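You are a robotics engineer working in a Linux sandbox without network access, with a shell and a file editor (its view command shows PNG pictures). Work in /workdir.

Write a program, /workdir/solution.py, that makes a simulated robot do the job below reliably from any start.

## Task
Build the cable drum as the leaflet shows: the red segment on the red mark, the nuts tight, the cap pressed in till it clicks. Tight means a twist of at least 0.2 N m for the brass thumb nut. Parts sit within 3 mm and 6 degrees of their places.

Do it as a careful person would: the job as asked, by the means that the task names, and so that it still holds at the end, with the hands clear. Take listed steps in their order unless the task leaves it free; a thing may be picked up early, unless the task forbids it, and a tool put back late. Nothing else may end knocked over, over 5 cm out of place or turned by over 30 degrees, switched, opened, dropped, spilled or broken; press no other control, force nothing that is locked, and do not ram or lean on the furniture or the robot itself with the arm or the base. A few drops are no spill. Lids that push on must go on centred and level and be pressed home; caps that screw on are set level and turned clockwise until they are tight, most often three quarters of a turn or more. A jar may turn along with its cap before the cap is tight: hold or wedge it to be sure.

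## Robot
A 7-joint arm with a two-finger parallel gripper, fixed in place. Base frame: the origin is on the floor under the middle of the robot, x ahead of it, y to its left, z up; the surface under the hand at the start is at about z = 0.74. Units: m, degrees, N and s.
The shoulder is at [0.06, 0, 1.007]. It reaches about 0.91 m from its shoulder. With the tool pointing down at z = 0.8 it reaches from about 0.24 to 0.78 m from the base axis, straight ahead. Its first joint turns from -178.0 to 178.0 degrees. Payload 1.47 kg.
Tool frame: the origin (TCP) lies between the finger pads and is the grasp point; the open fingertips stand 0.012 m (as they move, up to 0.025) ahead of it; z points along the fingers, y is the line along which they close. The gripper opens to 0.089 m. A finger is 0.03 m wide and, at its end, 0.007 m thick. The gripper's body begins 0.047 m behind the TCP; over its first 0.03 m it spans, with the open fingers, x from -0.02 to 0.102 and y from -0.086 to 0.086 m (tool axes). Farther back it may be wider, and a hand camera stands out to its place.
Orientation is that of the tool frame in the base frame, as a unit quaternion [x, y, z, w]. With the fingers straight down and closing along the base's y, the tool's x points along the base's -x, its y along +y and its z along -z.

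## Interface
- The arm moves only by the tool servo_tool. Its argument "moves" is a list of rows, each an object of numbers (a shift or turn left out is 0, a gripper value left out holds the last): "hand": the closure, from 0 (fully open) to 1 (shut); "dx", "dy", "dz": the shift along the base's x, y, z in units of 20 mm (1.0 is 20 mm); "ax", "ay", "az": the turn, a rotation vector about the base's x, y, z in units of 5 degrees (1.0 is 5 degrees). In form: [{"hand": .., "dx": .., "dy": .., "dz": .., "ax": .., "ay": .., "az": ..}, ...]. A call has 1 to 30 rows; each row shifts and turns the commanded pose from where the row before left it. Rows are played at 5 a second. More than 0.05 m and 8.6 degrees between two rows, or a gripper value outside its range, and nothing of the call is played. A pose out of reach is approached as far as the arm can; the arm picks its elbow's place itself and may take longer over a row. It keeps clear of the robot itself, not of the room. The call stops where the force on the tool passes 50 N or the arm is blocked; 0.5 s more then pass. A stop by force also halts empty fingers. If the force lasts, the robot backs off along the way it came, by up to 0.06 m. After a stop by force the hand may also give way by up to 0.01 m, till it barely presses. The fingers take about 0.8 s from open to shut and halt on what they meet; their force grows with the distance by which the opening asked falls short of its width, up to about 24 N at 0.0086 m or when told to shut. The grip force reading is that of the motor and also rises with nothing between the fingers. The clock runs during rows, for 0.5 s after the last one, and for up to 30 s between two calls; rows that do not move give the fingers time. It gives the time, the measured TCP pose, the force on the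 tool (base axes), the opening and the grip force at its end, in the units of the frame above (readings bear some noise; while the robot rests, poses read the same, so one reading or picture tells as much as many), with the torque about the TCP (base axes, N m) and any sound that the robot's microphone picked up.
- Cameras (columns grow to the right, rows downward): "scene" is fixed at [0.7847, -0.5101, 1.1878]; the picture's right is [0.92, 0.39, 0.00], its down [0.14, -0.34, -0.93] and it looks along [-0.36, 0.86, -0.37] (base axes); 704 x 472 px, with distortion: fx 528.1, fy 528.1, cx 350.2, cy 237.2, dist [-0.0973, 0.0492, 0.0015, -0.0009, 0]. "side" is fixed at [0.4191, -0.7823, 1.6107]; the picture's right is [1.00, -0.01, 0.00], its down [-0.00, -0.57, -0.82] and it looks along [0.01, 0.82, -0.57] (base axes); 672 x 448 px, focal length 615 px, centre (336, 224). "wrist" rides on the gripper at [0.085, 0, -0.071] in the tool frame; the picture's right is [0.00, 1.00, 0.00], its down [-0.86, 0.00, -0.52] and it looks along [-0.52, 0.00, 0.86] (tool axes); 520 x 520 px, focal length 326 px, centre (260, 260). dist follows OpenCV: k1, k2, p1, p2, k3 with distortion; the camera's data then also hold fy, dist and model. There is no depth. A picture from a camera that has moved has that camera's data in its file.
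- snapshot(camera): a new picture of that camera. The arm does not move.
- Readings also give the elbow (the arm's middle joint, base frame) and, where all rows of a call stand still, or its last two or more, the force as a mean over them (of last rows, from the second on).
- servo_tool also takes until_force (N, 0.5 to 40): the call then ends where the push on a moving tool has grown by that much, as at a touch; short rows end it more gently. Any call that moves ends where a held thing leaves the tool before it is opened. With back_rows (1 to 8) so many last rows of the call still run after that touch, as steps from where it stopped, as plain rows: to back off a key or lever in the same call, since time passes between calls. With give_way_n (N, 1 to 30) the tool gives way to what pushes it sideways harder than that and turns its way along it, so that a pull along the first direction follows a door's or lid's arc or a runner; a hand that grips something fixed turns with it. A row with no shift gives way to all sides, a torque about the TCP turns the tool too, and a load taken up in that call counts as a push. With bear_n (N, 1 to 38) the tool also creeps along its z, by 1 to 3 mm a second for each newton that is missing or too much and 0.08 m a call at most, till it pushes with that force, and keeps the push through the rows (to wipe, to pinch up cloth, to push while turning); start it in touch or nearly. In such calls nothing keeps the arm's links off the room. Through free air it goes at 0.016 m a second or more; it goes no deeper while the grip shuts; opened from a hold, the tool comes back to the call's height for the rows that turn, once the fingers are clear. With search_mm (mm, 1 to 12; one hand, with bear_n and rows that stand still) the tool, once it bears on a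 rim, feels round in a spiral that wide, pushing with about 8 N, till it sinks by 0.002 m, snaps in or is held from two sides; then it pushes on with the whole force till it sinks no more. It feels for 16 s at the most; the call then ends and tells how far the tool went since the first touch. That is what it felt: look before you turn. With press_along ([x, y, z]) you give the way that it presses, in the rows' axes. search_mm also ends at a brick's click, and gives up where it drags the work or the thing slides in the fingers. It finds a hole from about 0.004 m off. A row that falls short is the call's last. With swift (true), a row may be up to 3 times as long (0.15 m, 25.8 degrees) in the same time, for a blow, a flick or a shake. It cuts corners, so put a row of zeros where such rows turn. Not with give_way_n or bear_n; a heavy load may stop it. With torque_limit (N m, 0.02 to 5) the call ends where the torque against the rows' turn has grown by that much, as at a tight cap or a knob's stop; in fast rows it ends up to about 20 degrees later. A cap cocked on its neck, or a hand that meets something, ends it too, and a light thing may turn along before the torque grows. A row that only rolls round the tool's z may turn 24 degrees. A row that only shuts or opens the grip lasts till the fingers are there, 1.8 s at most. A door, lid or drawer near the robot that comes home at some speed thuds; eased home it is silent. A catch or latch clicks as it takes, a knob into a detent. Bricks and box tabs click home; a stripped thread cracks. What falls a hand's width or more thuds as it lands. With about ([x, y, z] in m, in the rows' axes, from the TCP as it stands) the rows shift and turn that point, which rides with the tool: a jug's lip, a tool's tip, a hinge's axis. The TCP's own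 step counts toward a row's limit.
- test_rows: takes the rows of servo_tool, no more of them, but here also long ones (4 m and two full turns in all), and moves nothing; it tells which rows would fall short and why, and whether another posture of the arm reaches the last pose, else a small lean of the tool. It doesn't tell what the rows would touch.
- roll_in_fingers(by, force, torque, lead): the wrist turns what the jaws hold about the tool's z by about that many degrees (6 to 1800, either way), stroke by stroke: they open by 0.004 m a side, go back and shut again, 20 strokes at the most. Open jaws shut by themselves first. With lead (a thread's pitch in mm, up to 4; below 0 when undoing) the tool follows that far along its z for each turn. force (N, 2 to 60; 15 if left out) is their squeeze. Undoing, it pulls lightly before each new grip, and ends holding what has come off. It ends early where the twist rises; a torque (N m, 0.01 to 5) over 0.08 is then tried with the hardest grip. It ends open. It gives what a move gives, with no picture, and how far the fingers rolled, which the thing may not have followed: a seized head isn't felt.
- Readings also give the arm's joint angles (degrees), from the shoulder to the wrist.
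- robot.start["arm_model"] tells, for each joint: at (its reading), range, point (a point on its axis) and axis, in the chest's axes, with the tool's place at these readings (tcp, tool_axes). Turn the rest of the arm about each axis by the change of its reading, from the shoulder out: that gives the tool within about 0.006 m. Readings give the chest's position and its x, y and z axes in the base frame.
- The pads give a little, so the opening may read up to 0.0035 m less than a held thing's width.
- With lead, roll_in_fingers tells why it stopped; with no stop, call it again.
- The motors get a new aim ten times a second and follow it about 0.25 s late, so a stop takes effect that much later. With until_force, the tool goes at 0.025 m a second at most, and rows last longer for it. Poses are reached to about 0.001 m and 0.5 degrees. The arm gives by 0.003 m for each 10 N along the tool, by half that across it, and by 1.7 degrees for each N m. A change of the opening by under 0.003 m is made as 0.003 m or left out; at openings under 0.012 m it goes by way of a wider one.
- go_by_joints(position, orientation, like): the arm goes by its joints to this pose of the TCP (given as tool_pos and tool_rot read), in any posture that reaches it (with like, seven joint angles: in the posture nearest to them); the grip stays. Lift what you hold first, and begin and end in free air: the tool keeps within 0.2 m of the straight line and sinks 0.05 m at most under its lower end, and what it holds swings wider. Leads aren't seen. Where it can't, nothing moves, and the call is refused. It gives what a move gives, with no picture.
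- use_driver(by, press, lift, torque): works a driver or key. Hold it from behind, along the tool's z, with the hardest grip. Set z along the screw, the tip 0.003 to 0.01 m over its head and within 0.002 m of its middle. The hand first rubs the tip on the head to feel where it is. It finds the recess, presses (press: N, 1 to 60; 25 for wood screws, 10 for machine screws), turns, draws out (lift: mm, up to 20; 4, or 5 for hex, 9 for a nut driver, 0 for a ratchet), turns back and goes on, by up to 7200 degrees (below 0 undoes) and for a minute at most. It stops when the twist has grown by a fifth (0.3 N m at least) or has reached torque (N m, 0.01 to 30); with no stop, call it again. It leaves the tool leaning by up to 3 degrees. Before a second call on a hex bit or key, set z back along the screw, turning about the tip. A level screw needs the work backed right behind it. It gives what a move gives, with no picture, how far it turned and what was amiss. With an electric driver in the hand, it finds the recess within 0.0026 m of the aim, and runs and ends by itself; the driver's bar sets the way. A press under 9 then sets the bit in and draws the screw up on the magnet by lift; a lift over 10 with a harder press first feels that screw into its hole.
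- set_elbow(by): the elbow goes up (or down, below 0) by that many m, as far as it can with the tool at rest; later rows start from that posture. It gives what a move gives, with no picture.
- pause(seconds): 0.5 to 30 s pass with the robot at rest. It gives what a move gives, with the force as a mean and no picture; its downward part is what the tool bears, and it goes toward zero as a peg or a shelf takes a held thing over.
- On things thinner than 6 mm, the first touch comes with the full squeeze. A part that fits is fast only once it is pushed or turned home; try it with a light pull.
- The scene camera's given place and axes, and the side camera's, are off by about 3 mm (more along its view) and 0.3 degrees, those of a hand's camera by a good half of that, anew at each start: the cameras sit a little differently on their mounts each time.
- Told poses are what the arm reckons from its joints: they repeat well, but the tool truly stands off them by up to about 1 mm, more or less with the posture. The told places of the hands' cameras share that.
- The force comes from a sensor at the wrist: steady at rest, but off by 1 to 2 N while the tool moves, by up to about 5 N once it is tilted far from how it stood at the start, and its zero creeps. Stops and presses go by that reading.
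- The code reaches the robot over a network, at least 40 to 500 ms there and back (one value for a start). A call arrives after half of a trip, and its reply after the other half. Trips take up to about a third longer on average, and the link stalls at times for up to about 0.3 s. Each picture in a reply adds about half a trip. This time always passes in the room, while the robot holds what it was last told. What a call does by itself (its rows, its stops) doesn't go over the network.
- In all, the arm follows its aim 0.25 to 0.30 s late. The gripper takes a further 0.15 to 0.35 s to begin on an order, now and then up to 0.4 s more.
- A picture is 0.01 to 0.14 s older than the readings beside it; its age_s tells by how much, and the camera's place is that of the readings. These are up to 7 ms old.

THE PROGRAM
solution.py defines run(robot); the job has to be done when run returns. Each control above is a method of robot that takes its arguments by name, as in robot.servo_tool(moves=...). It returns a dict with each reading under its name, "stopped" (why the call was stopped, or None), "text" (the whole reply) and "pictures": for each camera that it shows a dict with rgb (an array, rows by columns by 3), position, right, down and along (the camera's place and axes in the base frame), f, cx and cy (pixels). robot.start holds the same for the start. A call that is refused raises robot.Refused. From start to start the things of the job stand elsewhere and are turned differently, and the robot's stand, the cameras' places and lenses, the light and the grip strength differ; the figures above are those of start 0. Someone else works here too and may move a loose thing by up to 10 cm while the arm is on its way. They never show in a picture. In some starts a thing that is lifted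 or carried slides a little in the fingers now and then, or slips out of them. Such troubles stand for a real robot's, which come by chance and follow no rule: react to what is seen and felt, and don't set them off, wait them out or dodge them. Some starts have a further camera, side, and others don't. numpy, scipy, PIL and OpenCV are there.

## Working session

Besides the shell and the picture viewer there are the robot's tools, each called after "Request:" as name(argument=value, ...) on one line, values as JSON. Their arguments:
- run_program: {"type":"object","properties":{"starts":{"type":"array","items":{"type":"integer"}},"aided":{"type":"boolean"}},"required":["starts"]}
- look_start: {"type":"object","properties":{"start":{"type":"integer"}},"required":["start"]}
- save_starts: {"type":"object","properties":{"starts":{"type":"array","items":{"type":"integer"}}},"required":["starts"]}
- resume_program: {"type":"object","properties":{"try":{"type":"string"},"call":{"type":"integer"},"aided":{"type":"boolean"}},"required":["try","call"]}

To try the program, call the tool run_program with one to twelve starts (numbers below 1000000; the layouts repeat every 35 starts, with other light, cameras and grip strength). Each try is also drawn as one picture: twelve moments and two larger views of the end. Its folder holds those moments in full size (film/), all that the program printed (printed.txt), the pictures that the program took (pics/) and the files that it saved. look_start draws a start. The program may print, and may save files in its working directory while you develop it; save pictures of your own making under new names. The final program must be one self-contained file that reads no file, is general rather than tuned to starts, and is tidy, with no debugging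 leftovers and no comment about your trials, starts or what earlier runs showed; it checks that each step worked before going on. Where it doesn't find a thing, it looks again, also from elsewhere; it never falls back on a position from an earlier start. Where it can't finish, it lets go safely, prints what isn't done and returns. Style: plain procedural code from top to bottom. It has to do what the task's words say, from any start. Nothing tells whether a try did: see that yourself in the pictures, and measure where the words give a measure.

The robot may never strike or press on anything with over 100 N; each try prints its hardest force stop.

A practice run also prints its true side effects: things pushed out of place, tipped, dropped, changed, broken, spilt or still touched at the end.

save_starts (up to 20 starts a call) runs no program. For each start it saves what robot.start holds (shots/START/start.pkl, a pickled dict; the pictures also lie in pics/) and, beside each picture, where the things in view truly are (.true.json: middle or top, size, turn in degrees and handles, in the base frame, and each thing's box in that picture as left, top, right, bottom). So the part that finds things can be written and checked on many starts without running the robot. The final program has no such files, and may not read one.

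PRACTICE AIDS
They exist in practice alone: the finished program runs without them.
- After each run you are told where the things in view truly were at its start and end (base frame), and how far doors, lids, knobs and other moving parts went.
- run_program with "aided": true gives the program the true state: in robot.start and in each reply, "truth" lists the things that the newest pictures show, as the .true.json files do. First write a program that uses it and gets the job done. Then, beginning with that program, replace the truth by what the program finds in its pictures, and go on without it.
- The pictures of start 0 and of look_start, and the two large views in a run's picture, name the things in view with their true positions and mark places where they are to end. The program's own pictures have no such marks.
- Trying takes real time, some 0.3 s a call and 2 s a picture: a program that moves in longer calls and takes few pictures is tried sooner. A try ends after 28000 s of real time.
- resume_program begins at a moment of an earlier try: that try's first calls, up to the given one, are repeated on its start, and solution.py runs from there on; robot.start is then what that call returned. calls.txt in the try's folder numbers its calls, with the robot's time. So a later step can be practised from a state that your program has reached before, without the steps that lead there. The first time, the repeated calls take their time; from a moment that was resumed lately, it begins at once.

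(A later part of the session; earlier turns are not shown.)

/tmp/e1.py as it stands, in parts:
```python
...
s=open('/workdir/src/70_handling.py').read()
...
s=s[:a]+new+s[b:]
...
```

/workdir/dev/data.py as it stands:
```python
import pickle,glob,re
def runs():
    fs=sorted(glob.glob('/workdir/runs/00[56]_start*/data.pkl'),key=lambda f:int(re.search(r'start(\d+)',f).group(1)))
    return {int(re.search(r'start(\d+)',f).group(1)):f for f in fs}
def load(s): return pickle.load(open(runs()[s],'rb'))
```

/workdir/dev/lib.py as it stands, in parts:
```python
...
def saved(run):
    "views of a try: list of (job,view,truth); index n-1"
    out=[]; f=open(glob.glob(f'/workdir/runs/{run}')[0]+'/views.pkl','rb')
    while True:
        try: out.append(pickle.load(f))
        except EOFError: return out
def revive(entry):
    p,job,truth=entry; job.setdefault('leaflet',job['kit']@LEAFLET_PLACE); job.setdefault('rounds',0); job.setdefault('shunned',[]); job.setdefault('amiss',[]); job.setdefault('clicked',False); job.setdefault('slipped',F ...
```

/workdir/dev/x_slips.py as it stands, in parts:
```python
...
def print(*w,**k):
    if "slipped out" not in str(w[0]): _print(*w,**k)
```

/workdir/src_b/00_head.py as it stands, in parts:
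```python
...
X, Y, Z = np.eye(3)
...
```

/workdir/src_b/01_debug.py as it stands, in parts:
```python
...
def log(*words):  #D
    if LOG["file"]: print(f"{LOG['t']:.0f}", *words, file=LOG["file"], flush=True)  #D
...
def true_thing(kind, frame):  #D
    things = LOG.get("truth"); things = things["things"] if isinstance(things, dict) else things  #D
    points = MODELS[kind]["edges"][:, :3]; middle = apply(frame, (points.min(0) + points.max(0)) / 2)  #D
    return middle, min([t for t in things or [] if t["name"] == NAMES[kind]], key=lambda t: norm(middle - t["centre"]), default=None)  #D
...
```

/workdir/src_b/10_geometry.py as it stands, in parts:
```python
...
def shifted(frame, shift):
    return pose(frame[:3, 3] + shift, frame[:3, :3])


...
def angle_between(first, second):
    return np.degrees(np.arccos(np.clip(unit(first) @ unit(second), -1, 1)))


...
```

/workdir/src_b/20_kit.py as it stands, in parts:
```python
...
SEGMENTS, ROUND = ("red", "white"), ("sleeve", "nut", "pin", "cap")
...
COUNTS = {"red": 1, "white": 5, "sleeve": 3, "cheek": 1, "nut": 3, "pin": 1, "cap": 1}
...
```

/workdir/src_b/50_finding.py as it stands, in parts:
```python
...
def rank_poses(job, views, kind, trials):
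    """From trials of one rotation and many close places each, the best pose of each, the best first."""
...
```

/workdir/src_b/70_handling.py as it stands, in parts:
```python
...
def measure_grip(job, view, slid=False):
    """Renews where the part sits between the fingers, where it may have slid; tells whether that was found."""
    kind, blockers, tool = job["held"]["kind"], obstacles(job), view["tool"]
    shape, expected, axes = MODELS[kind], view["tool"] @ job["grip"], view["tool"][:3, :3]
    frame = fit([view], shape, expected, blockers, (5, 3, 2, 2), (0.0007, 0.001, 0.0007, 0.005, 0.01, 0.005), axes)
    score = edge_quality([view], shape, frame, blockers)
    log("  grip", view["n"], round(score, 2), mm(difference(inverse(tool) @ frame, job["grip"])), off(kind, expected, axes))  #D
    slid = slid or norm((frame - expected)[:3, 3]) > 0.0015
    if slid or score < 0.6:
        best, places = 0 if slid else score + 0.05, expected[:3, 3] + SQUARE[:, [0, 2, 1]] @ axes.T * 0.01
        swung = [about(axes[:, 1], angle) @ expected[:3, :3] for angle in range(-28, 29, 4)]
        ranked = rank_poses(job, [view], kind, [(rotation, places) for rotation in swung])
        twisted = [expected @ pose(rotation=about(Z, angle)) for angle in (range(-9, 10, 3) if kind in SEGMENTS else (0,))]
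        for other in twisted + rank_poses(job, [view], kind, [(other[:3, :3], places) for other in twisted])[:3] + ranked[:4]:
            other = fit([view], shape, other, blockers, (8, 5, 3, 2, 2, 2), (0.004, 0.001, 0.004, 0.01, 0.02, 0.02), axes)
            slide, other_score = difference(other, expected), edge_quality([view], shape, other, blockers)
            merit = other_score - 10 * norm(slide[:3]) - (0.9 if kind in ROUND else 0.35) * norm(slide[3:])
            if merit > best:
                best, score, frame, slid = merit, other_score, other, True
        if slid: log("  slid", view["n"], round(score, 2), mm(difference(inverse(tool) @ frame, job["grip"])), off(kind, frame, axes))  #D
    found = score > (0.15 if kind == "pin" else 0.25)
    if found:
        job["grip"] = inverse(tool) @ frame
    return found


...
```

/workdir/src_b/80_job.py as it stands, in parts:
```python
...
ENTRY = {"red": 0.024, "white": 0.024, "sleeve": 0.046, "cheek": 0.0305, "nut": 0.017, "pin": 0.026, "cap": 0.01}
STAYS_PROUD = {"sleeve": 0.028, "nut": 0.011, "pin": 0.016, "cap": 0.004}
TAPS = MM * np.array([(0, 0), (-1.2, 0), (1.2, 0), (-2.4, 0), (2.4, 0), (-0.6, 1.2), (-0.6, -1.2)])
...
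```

```bash
cd /workdir && grep -v "call \|seed" runs/047_start520791/log.txt | cut -c1-190
```

```text
963   found cap 0.62 [286.5 -145.9 15.3] tilt 0 yaw 45 
963   found pin 0.62 [334.5 -138.6 35.9] tilt 0 yaw 45 
963   found nut 0.43 [-294.7 -21.4 12.9] tilt 90 yaw 14 
963 STEP nut 13
990  in doubt nut [12, 13] 0.33 [-294.6 -21.5 12.8] tilt 90 yaw 16 
1002  inspect nut [12, 13, 14, 15] 0.52 [-294.6 -21.5 13.2] tilt 90 yaw 16 moved [0.0 -0.1 0.4] 
1002  plan None
1002  aside plan (4.9, 'w25 t-70 c0.2 g16', '[-300.0 -23.0 10.6] tilt 24 yaw -175')
1016  last look 16 0.52 [-0.0 -0.2 -0.1 | -0.0 0.0 -0.1] 
1022  gripped 0.0249 [0.7 0.1 0.2 | -0.0 0.1 -0.3] [-0.1, 0.3, 0.2]
1023  lifted [-294.5 -21.6 13.2] tilt 90 yaw -85 to [-294.8 -21.7 48.5] tilt 90 yaw -85
1026    travel failed True [0.8 5.5 -4.0 | -14.7 6.1 5.4] [70.5, 34.2, -3.3, 97.9, -18.5, 75.4, -15.2] [ 70.  48.   0.  78. -21.  95. -24.]
1026   carry failed False
1026  DROPPED [-306.0 -20.8 52.1] tilt 147 yaw 134
1037   found nut 0.63 [-306.1 4.4 8.1] tilt 0 yaw 45 
1050  inspect nut [19, 20] 0.52 [-305.7 4.3 8.3] tilt 0 yaw 45 moved [0.3 -0.3 0.1] 
1050  plan (0.04, 'w25 t0 c0.0 g16', '[-27.0 46.8 94.0] tilt 180 yaw 150')
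1057  last look 21 0.77 [-0.1 -0.0 0.6 | 0.0 0.0 -0.0] 
1062  gripped 0.0253 [-0.5 0.5 -0.5 | -0.2 -0.0 -0.5] [-0.1, -0.4, 0.5]
1064  lifted [-305.7 4.2 8.9] tilt 0 yaw 15 to [-306.2 3.6 43.7] tilt 0 yaw 15
1067   grip 22 0.72 [-0.0 -0.3 -0.0 | -0.0 -0.1 0.0] 
1071   lowered [0.2 -0.1 6.4 | -0.3 -0.2 0.2] [0.0, 0.0, 0.6]
1149   twist 0.33 26.6
1152   seated [23] 0.75 [0.1 -1.4 -0.1 | 0.0 -0.0 -0.0] 
1152 STEP pin 32
1167 anchor [0.2 -0.5 63.9] tilt 0 yaw -0 [-0.1 -0.5 -7.6]
1176  inspect pin [26, 27] 0.74 [334.6 -138.8 35.8] tilt 0 yaw 45 moved [-0.1 -0.1 -0.1] 
1176  plan (0.49, 'w18 t0 c0.4 g16', '[-0.0 -83.2 92.6] tilt 180 yaw 150')
1182  last look 28 0.72 [0.1 0.1 -0.1 | 0.0 0.0 0.0] 
1187  gripped 0.0177 [0.1 0.5 -0.0 | -0.2 0.0 -0.1] [-0.2, -0.3, 0.1]
1191  lifted [334.6 -138.7 35.7] tilt 0 yaw -60 to [334.5 -79.8 82.5] tilt 0 yaw -60
1196   grip 29 0.4 [0.0 0.1 0.1 | -0.0 -0.0 0.0] 
1201   lowered [0.1 0.2 -0.5 | 0.3 -0.1 -0.0] [-0.9, -0.8, 3.8]
1204   seated [30] 0.71 [0.1 -0.4 0.0 | 0.0 0.0 0.0] 
1204 STEP cap 35
1215  inspect cap [31, 32] 0.64 [286.5 -145.6 15.2] tilt 0 yaw 45 moved [0.2 0.2 -0.1] 
1215  plan (0.7, 'w32 t0 c0.5 g16', '[0.0 0.0 117.2] tilt 180 yaw 150')
1220  last look 33 0.73 [-0.2 -0.1 0.3 | 0.0 0.0 0.0] 
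1226  gripped 0.0308 [-0.4 -0.3 0.0 | -0.1 -0.2 0.2] [0.1, -0.6, 0.5]
1230  lifted [286.4 -145.9 15.4] tilt 0 yaw -30 to [285.9 -79.9 62.8] tilt 0 yaw -30
1234   grip 34 0.63 [1.4 -0.2 1.4 | -0.0 0.1 0.0] TRUTH [0.0 -0.7 4.6] tilt 0 vs 0
1234   slid 34 0.63 [1.2 -0.2 1.7 | -0.1 0.0 0.0] TRUTH [-1.2 -0.5 2.9] tilt 0 vs 0
1237   lowered [0.3 -1.1 5.0 | -0.0 -0.2 -0.2] [0.7, -1.2, 0.9]
1238   grip 35 0.61 [0.1 0.4 0.2 | -0.0 0.0 0.0] TRUTH [-1.2 0.2 3.1] tilt 0 vs 0
1241   lowered [0.4 -1.2 4.8 | -0.0 0.0 0.2] [-0.1, -1.9, 0.6]
1244   lowered [0.1 -1.2 5.1 | 0.1 0.1 -0.4] [0.4, -1.2, 1.1]
1247   lowered [0.7 -1.3 4.9 | 0.3 0.1 0.1] [0.4, -0.7, 1.3]
1248   grip 36 0.6 [0.0 -0.3 0.2 | 0.0 0.2 -0.0] TRUTH [-0.6 -0.3 2.6] tilt 2 vs 0
1251   lowered [0.8 -1.1 5.0 | 0.2 -0.1 0.2] [-0.1, -1.5, 1.0]
1254   lowered [0.8 -0.8 4.7 | -0.1 0.2 -0.3] [0.1, -1.5, 0.9]
1257   lowered [0.9 -1.0 4.9 | 0.1 -0.3 0.2] [0.3, -0.6, 1.7]
1260   lowered [0.2 -0.0 7.5 | -0.3 -0.0 -0.3] [0.8, -0.8, 0.0]
1262   lowered [0.7 -1.3 5.2 | 0.6 0.2 0.2] [0.2, 2.4, 2.4]
1266   lowered [0.3 -1.0 5.2 | -0.1 -0.2 0.2] [0.1, 0.9, 2.7]
1268   lowered [1.0 -0.4 5.3 | -0.3 0.5 -0.3] [-0.8, -3.2, 2.1]
1270   grip 37 0.53 [0.0 0.3 0.4 | 0.0 0.1 -0.0] TRUTH [0.1 0.5 2.5] tilt 3 vs 0
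1270   slid 37 0.54 [-0.8 0.3 1.4 | 0.0 0.0 -0.0] 
1273   lowered [0.2 -0.4 3.7 | 0.5 -0.1 -0.1] [-0.5, -1.3, 1.6]
1288   seated [38] 0.7 [-0.1 0.9 0.1 | 0.0 0.0 0.0] 
```

```bash
cd /workdir && cat > dev/t_slides.py <<'E'
exec(open('/workdir/dev/lib.py').read())
import re
if sys.argv[1]=='make':
    out=[]
    for f in sorted(glob.glob('runs/0[234]*/log.txt')):
        run=f.split('/')[1]; E=None; first=False
        if not os.path.exists(f'runs/{run}/views.pkl'): continue
        for l in open(f):
            if ' gripped' in l: first=True
            m=re.match(r'\d+\s+grip (\d+) ',l)
            if not m or not first: continue
            first=False
            E=E or saved(run); n=int(m[1])
            if n<=len(E) and 'wood level' in E[n-1][1] and E[n-1][2] and E[n-1][1]['held']: out.append((run,n,E[n-1]))
    pickle.dump(out,open('/tmp/grips.pkl','wb')); print(len(out))
else:
    from multiprocessing import Pool
    def work(c):
        run,n,e=c; job,v=revive(e); kind=job['held']['kind']; ax=v['tool'][:3,:3]
        mid,t=true_thing(kind,v['tool']@job['grip'])
        if t is None: return None
        before=(t['centre']-mid-Z*.0003)@ax*1e3
        if norm(before)>25: return None
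        found=measure_grip(job,v); f=v['tool']@job['grip']; mid,t=true_thing(kind,f)
        return run,n,kind,-Z@ax,before,(t['centre']-mid-Z*.0003)@ax*1e3,t['tilt'],angle_between(f[:3,2],Z),found
    R=[r for r in Pool(2).map(work,pickle.load(open('/tmp/grips.pkl','rb'))) if r]
    pickle.dump(R,open(f'/tmp/grips_{sys.argv[2]}.pkl','wb'))
    for kind in COUNTS:
        A=np.array([r[5] for r in R if r[2]==kind]); print(kind,len(A),np.median(A,0),np.percentile(norm(A-np.median(A,0),axis=1),[50,90,98]))
    for r in R:
        if r[2] in ROUND and max(norm(r[4]),norm(r[5]))>2: print(r[0],r[1],r[2],'down',r[3].round(1),'slid',r[4].round(1),'left',r[5].round(1),r[6],round(r[7]),'' if r[8] else 'NOT FOUND')
E
export OMP_NUM_THREADS=1; python3 dev/t_slides.py make && python3 dev/t_slides.py test old
```

```text
1143
red 73 [ 0.001 -0.014  0.392] [0.679 1.451 1.966]
white 396 [-0.16  -0.018  0.662] [0.822 1.575 3.465]
sleeve 222 [ 0.375  0.018 -0.09 ] [0.935 1.697 2.788]
cheek 62 [-0.151 -0.005  2.357] [0.763 1.406 1.891]
nut 242 [ 0.302 -0.028  0.259] [0.795 1.442 2.27 ]
pin 72 [ 0.258 -0.082 -0.014] [0.914 1.691 1.995]
cap 75 [ 0.157 -0.118  0.612] [0.813 1.667 2.586]
022_start63 60 sleeve down [0.3 0.  0.9] slid [ 1.  -0.  -2.3] left [ 1.3  0.  -1.7] 0 0 
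023_start79 61 sleeve down [-0.2  0.   1. ] slid [ 0.9 -0.9 -1.6] left [ 0.9 -0.8 -1.7] 0 0 
023_start79 98 pin down [0. 0. 1.] slid [ 0.4  0.6 -2.3] left [ 1.1  0.7 -1.5] 0 0 
023_start81 85 nut down [-0. -0.  1.] slid [-2.1 -0.5 -0.1] left [-1.9  0.   0. ] 0 0 
023_start92 89 pin down [-0.2  0.   1. ] slid [ 0.2 -0.9 -1.9] left [ 0.6 -0.9 -1.7] 0 0 
024_start76 57 sleeve down [-0.2  0.   1. ] slid [-0.   1.4 -1.4] left [-0.1  1.5 -1.4] 0 0 
024_start76 63 sleeve down [-0.2 -0.   1. ] slid [-1.  -0.7 -1.6] left [-0.7 -0.7 -1.4] 0 0 
024_start76 91 pin down [-0.  0.  1.] slid [ 0.5  1.5 -1.3] left [ 0.3  1.6 -1.1] 0 0 
024_start78 64 sleeve down [ 0.9 -0.   0.3] slid [ 4.3  0.3 -0.8] left [-1.6  0.3  2.1] 2 4 
024_start87 60 sleeve down [-0.2  0.   1. ] slid [ 2.5 -0.4 -0.5] left [ 2.2 -0.6 -0.7] 0 0 
024_start87 96 pin down [-0.  0.  1.] slid [ 1.7 -1.1 -0.4] left [ 1.7 -0.8 -0.6] 1 0 
028_start122 70 sleeve down [-0.2  0.   1. ] slid [ 2.4 -0.9 -3.8] left [ 2.3 -0.3 -3.8] 0 0 
028_start122 76 sleeve down [-0.2  0.   1. ] slid [-0.5 -0.8 -3.4] left [-0.6 -0.7 -3.5] 0 0 
028_start122 84 sleeve down [0.9 0.  0.3] slid [ 0.8  0.5 -3.7] left [ 0.2  0.7 -4.3] 0 0 
028_start122 98 nut down [0. 0. 1.] slid [-1.4 -0.4 -2.5] left [-1.2 -0.2 -2.2] 0 0 
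028_start122 106 nut down [ 0. -0.  1.] slid [-1.   0.4 -3. ] left [-1.1  0.3 -2.8] 0 0 
028_start122 111 nut down [-0.5  0.   0.9] slid [-0.7 -0.4 -2.2] left [-0.3 -0.1 -2. ] 102 102 
028_start122 115 nut down [-0.  0.  1.] slid [-0.6 -0.1 -2.6] left [-0.5  0.1 -2.3] 0 0 
028_start122 122 pin down [-0. -0.  1.] slid [-0.7 -0.1 -3.8] left [-0.7  0.  -3.7] 0 0 
028_start122 127 cap down [0. 0. 1.] slid [-0.2 -0.1 -2.5] left [-0.4  0.  -2.3] 0 0 
028_start135 69 sleeve down [-0.2 -0.   1. ] slid [ 1.7  0.4 -2. ] left [ 1.4  0.5 -2.3] 1 0 
029_start124 85 nut down [-0. -0.  1.] slid [1.4 1.  1.4] left [1.5 0.7 1.4] 0 0 
029_start170 100 pin down [0.9 0.  0.3] slid [ 0.5 -0.1  2.4] left [-0.2 -0.2  1.7] 2 0 
030_start122 55 sleeve down [-0.2 -0.   1. ] slid [ 1.7 -1.4 -0.8] left [ 1.6 -1.  -0.9] 0 0 
032_start169 11 nut down [ 0. -0.  1.] slid [-0.5 -0.9  1.9] left [-0.7 -0.9  1.7] 0 0 
032_start169 32 pin down [-0.  0.  1.] slid [-1.3 -0.1  1.5] left [-1.3 -0.1  1.1] 0 0 
033_start301 197 cap down [-0. -0.  1.] slid [ 0.7 -0.2  1.3] left [ 0.4 -0.2  2. ] 0 0 
033_start312 101 sleeve down [ 0.3 -0.   0.9] slid [ 1.9 -0.1 -0.1] left [ 2.2 -0.2 -0.1] 90 90 
033_start312 105 sleeve down [-0.9 -0.   0.3] slid [ 0.1 -0.3 -2.4] left [-0.6 -0.1  1.9] 173 1 
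033_start326 109 sleeve down [0. 0. 1.] slid [ 0.3 -0.7  0.6] left [ 2.3 -0.7  2.5] 89 90 
033_start326 169 nut down [0. 0. 1.] slid [1.7 1.2 1.2] left [1.  1.1 0.8] 0 0 
039_start351 65 sleeve down [-0.9  0.   0.5] slid [ 0.4  1.  -1.7] left [ 0.7  0.7 -1.5] 180 0 
039_start357 83 sleeve down [-0.9  0.   0.4] slid [-2.6  0.1  0.4] left [-1.8 -0.1  1. ] 176 0 
041_start397 129 sleeve down [-0.5 -0.   0.9] slid [-1.5 -1.   1.6] left [-1.  -0.9  1.9] 1 0 
041_start402 141 cap down [-0.  0.  1.] slid [-1.1  0.2  1.6] left [-1.2  0.   1.7] 0 0 
042_start438 165 nut down [-0. -0.  1.] slid [-1.2  0.3  2.3] left [-1.4  0.5  1.8] 0 0 
043_start427 18 cap down [0. 0. 1.] slid [-0.3 -0.1  1.8] left [-0.8 -0.4  1.9] 0 0 
044_start397 12 pin down [0.8 0.  0.6] slid [2.1 1.3 0.4] left [ 1.4  0.5 -0.1] 19 0 
047_start520791 34 cap down [ 0. -0.  1.] slid [ 0.  -0.7  4.6] left [-1.2 -0.5  2.9] 0 0 
```

```bash
cd /workdir && rm -rf src_b && cp -r src src_b && python3 - <<'E'
f='/workdir/src_b/70_handling.py'; s=open(f).read()
old='''        for other in twisted + rank_poses(job, [view], kind, [(other[:3, :3], places) for other in twisted])[:3] + ranked[:4]:
'''
new='''        ranked = ranked[:4] + rank_poses(job, [view], kind, [(other[:3, :3], places) for other in twisted])[:3]
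        for other in twisted + ranked + [shifted(expected, -Z * sag) for sag in (0.002, 0.004, 0.006)]:
'''
assert old in s; s=s.replace(old,new)
old='''            merit = other_score - 10 * norm(slide[:3]) - (0.9'''
new='''            merit = other_score - norm(slide[:3] * [22, 22, 7]) - (0.9'''
assert old in s; s=s.replace(old,new)
open(f,'w').write(s)
E
export OMP_NUM_THREADS=1; SRC=src_b python3 dev/t_slides.py test b | head -7
cat > /tmp/cmp2.py <<'E'
exec(open('/workdir/dev/lib.py').read())
A,B=(pickle.load(open(f'/tmp/grips_{x}.pkl','rb')) for x in sys.argv[1:3])
for a,b in zip(A,B):
    if norm(a[5]-b[5])>0.5 or abs(a[7]-b[7])>1 or (norm(a[4])>3.5 and a[2]!='cheek' and '028_start122' not in a[0]): print(a[0],a[1],a[2],'down',a[3].round(1),'slid',a[4].round(1),'left',a[5].round(1),'->',b[5].round(1),a[6],round(a[7]),round(b[7]))
E
python3 /tmp/cmp2.py old b
```

```text
red 73 [ 0.001 -0.014  0.392] [0.679 1.451 1.966]
white 396 [-0.16  -0.018  0.657] [0.821 1.576 3.273]
sleeve 222 [ 0.381  0.018 -0.103] [0.934 1.682 2.534]
cheek 62 [-0.151 -0.005  2.357] [0.763 1.406 1.891]
nut 242 [ 0.302 -0.028  0.259] [0.795 1.442 2.27 ]
pin 72 [ 0.258 -0.082 -0.014] [0.914 1.691 1.995]
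cap 75 [ 0.14  -0.118  0.615] [0.81  1.666 2.543]
024_start78 64 sleeve down [ 0.9 -0.   0.3] slid [ 4.3  0.3 -0.8] left [-1.6  0.3  2.1] -> [ 1.6  0.3 -1.5] 2 4 0
026_start136144 44 white down [ 0.3 -0.   1. ] slid [2.1 2.2 8.8] left [2.1 2.2 8.8] -> [2.1 2.2 8.8] 22 0 0
028_start106 39 white down [-0.  0.  1.] slid [-2.7 -0.8  3.8] left [-0.3 -0.8  1.5] -> [-0.3 -0.8  1.5] 1 1 1
028_start124 69 white down [-0. -0.  1.] slid [-3.9  1.2  3.9] left [-1.   1.1  2.1] -> [-1.   1.1  2.1] 0 0 0
028_start139 45 white down [-0.  0.  1.] slid [-3.6 -0.1  2.6] left [-0.6  0.2  0.2] -> [-0.6  0.2  0.2] 0 1 1
029_start124 55 white down [0. 0. 1.] slid [ 1.8 -0.   3.9] left [-1.  -0.1  1.5] -> [-1.  -0.1  1.5] 0 0 0
029_start193 57 white down [-0.   0.8  0.6] slid [ 0.7 -1.   3.3] left [ 0.7 -1.   3.3] -> [ 0.7 -1.   3.3] 158 40 40
029_start194 72 white down [-0.  0.  1.] slid [ 1.5 -0.   4.2] left [-0.3 -0.2  1.8] -> [-0.3 -0.2  1.8] 5 5 5
030_start158 57 white down [-0.   0.8  0.6] slid [ 0.4 -0.9  7.5] left [-2.7 -0.5  3.7] -> [-0.8 -0.7  2. ] 146 40 40
030_start169 44 white down [-0.3 -0.   1. ] slid [-2.5 -2.7 10.8] left [ 0.5 -3.2  0.1] -> [ 0.5 -3.2  0.1] 18 0 0
030_start228 62 white down [-0.   0.8  0.6] slid [-0.6 -0.1  2.6] left [-2.1 -0.3  4.2] -> [-2.2 -0.3  2.8] 149 40 40
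030_start228 69 white down [-0.3 -0.8  0.6] slid [-1.7  0.4  3.8] left [0.4 0.4 1.5] -> [0.4 0.4 1.5] 40 40 40
030_start263 57 white down [-0.   0.8  0.6] slid [-1.1 -0.7  3.9] left [-1.1 -0.7  3.9] -> [-1.1 -0.7  3.9] 158 40 40
030_start263 61 white down [ 0. -0.  1.] slid [2.3 0.6 3. ] left [0.6 0.4 1. ] -> [0.6 0.4 1. ] 180 0 0
033_start307 71 white down [0.  0.8 0.6] slid [6.4 0.7 6. ] left [0.3 0.5 0.3] -> [0.3 0.5 0.3] 139 40 40
033_start312 77 white down [-0.2 -0.8  0.6] slid [-2.5  0.6  4.2] left [-2.4  0.7  3.9] -> [-2.4  0.7  3.9] 40 40 40
033_start312 105 sleeve down [-0.9 -0.   0.3] slid [ 0.1 -0.3 -2.4] left [-0.6 -0.1  1.9] -> [ 0.6 -0.1  0.4] 173 1 1
033_start319 43 white down [-0.6  0.   0.8] slid [0.6 3.  2.5] left [0.7 0.9 0.9] -> [0.7 0.9 0.9] 2 1 1
041_start388 66 white down [ 0. -0.  1.] slid [3.  0.7 2.8] left [-0.7  0.4  0.9] -> [-0.5  0.4  0.7] 0 0 0
041_start393 138 cap down [ 0.6 -0.   0.8] slid [ 0.1 -0.2  0.5] left [ 0.5 -0.1  0.6] -> [ 0.8 -0.1  0.6] 13 12 11
041_start393 147 cap down [ 0.6 -0.   0.8] slid [-0.5  0.1  1. ] left [0.5 0.  0.4] -> [-0.1 -0.   0.9] 11 11 12
041_start397 98 white down [-0.6  0.   0.8] slid [-1.9  2.7  3.6] left [-0.1  0.2 -0. ] -> [-0.1  0.2 -0. ] 4 1 1
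041_start402 42 white down [-0.  0.  1.] slid [-2.2  0.7  2.2] left [-0.4  0.8  0.8] -> [-1.2  0.6  1.6] 1 1 2
041_start414 29 white down [-0. -0.  1.] slid [-3.3 -0.4  5.8] left [-0.4 -0.3  1. ] -> [-0.4 -0.3  1. ] 0 1 1
041_start414 50 white down [ 0.3 -0.   1. ] slid [ 1.7  2.  10.5] left [ 1.7  2.  10.5] -> [ 1.7  2.  10.5] 21 0 0
042_start444 24 white down [-0.  0.  1.] slid [-2.8 -0.1  3.2] left [0.2 0.1 0.9] -> [0.2 0.1 0.9] 0 0 0
047_start520791 34 cap down [ 0. -0.  1.] slid [ 0.  -0.7  4.6] left [-1.2 -0.5  2.9] -> [-1.2 -0.5  2.9] 0 0 0
```

```bash
cd /workdir && python3 - <<'E'
import glob,re,collections,numpy as np
S=collections.defaultdict(list)
for f in sorted(glob.glob('runs/0[234]*/log.txt')):
    kind=None
    for l in open(f):
        if ' inspect' in l: kind=l.split()[2]
        if ' gripped' in l: S[kind].append([f.split('/')[1]])
        m=re.match(r'\d+\s+lowered \[(\S+) (\S+) (\S+)',l)
        if m and S[kind]: S[kind][-1].append(float(m[3]))
for k in ('cap','nut','pin','sleeve'):
    L=[s for s in S[k] if len(s)>1]
    print(k,len(L),np.percentile([s[-1] for s in L],[0,10,50,90,100]))
    for s in L:
        if len(s)>(2 if k=='cap' else 4): print('    ',s)
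E
```

```text
cap 82 [ 1.3  2.1  2.8  3.4 12.2]
     ['021_start19', 10.8, 2.2]
     ['022_start42', 10.4, 9.8, 2.1]
     ['022_start43', 8.5, 1.8]
     ['022_start49', 7.6, 3.9]
     ['022_start65', 10.6, 2.1]
     ['023_start91', 9.1, 2.3]
     ['024_start76', 4.9, 13.9, 14.4, 7.5, 14.5, 15.7, 7.5, 12.0, 7.5, 7.0, 10.6, 15.9, 16.3, 8.4, 13.1, 8.8, 9.1, 12.2]
     ['032_start169', 4.8, 7.8, 4.1, 8.7, 3.8]
     ['033_start326', 9.8, 3.0]
     ['039_start357', 6.9, 3.7]
     ['047_start520791', 5.0, 4.8, 5.1, 4.9, 5.0, 4.7, 4.9, 7.5, 5.2, 5.2, 5.3, 3.7]
nut 248 [5.1  5.9  6.4  6.73 7.6 ]
pin 84 [-3.4  -2.4  -1.   -0.13  9.1 ]
     ['021_start25', 13.2, 13.2, 13.2, 13.2, 12.9, 12.6, 13.1, -0.2]
     ['023_start81', 20.8, 21.0, 20.9, 20.9, 20.8, -2.3]
     ['029_start170', 12.4, 12.0, 12.3, -1.4]
     ['044_start397', 12.6, 12.0, 11.6, 11.1, 11.2, 11.1, 10.5, 9.9, 9.9, 9.5, 9.4, 10.3, 10.1, 10.2, 10.1, 9.7, 9.7, 9.1]
sleeve 256 [-3.  -2.1 -0.9  0.  17.6]
     ['021_start8', 21.7, 22.3, 22.4, 22.1, 0.2]
     ['022_start61', 45.4, 45.1, 45.2, 45.1, 45.3, -0.7]
     ['022_start61', 45.5, 45.4, 45.5, 45.3, 45.5, 45.5, 45.4, -0.5]
     ['022_start63', 44.2, 44.2, 44.3, 44.1, 44.3, 44.1, 44.0, 43.2, 44.0, 44.2, 44.1, 45.3, -0.3]
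     ['028_start122', 23.3, 22.8, 22.8, 22.9, 22.9, -1.4]
     ['033_start312', 23.5, 23.4, 23.2, 23.4, 23.5, 23.4, 23.9, 23.2, 23.5, 23.3, 23.3, 23.4, 23.3, 23.4, 11.7, 13.6, 12.1, 11.8]
     ['041_start393', 44.4, 44.8, 44.8, -0.9]
```

```bash
cd /workdir && cp src_b/70_handling.py src/70_handling.py && sed -i 's/"pin": 0.016, "cap": 0.004}/"pin": 0.016, "cap": 0.006}/' src/80_job.py && rm -rf src_b && dev/build.sh && diff -r src_046 src | grep -c '^[<>]'; awk 'length>130 && !/#D$/' src/*.py; ls runs | sed 's/.*start//' | sort -un | tr '\n' ' ' | tail -c 400
```

```text
75
9 148 158 159 169 170 193 194 228 263 301 307 312 319 326 335 351 357 364 369 376 383 385 388 393 397 402 408 414 419 421 427 433 438 444 450 454 461 69418 73079 112778 119222 136144 166464 207209 208352 216510 237254 285975 344823 354853 361316 415732 428142 491453 520791 535041 570366 610856 621160 629258 643590 648324 655800 656166 668072 672612 710985 733808 781391 783209 802710 817747 913577 
```

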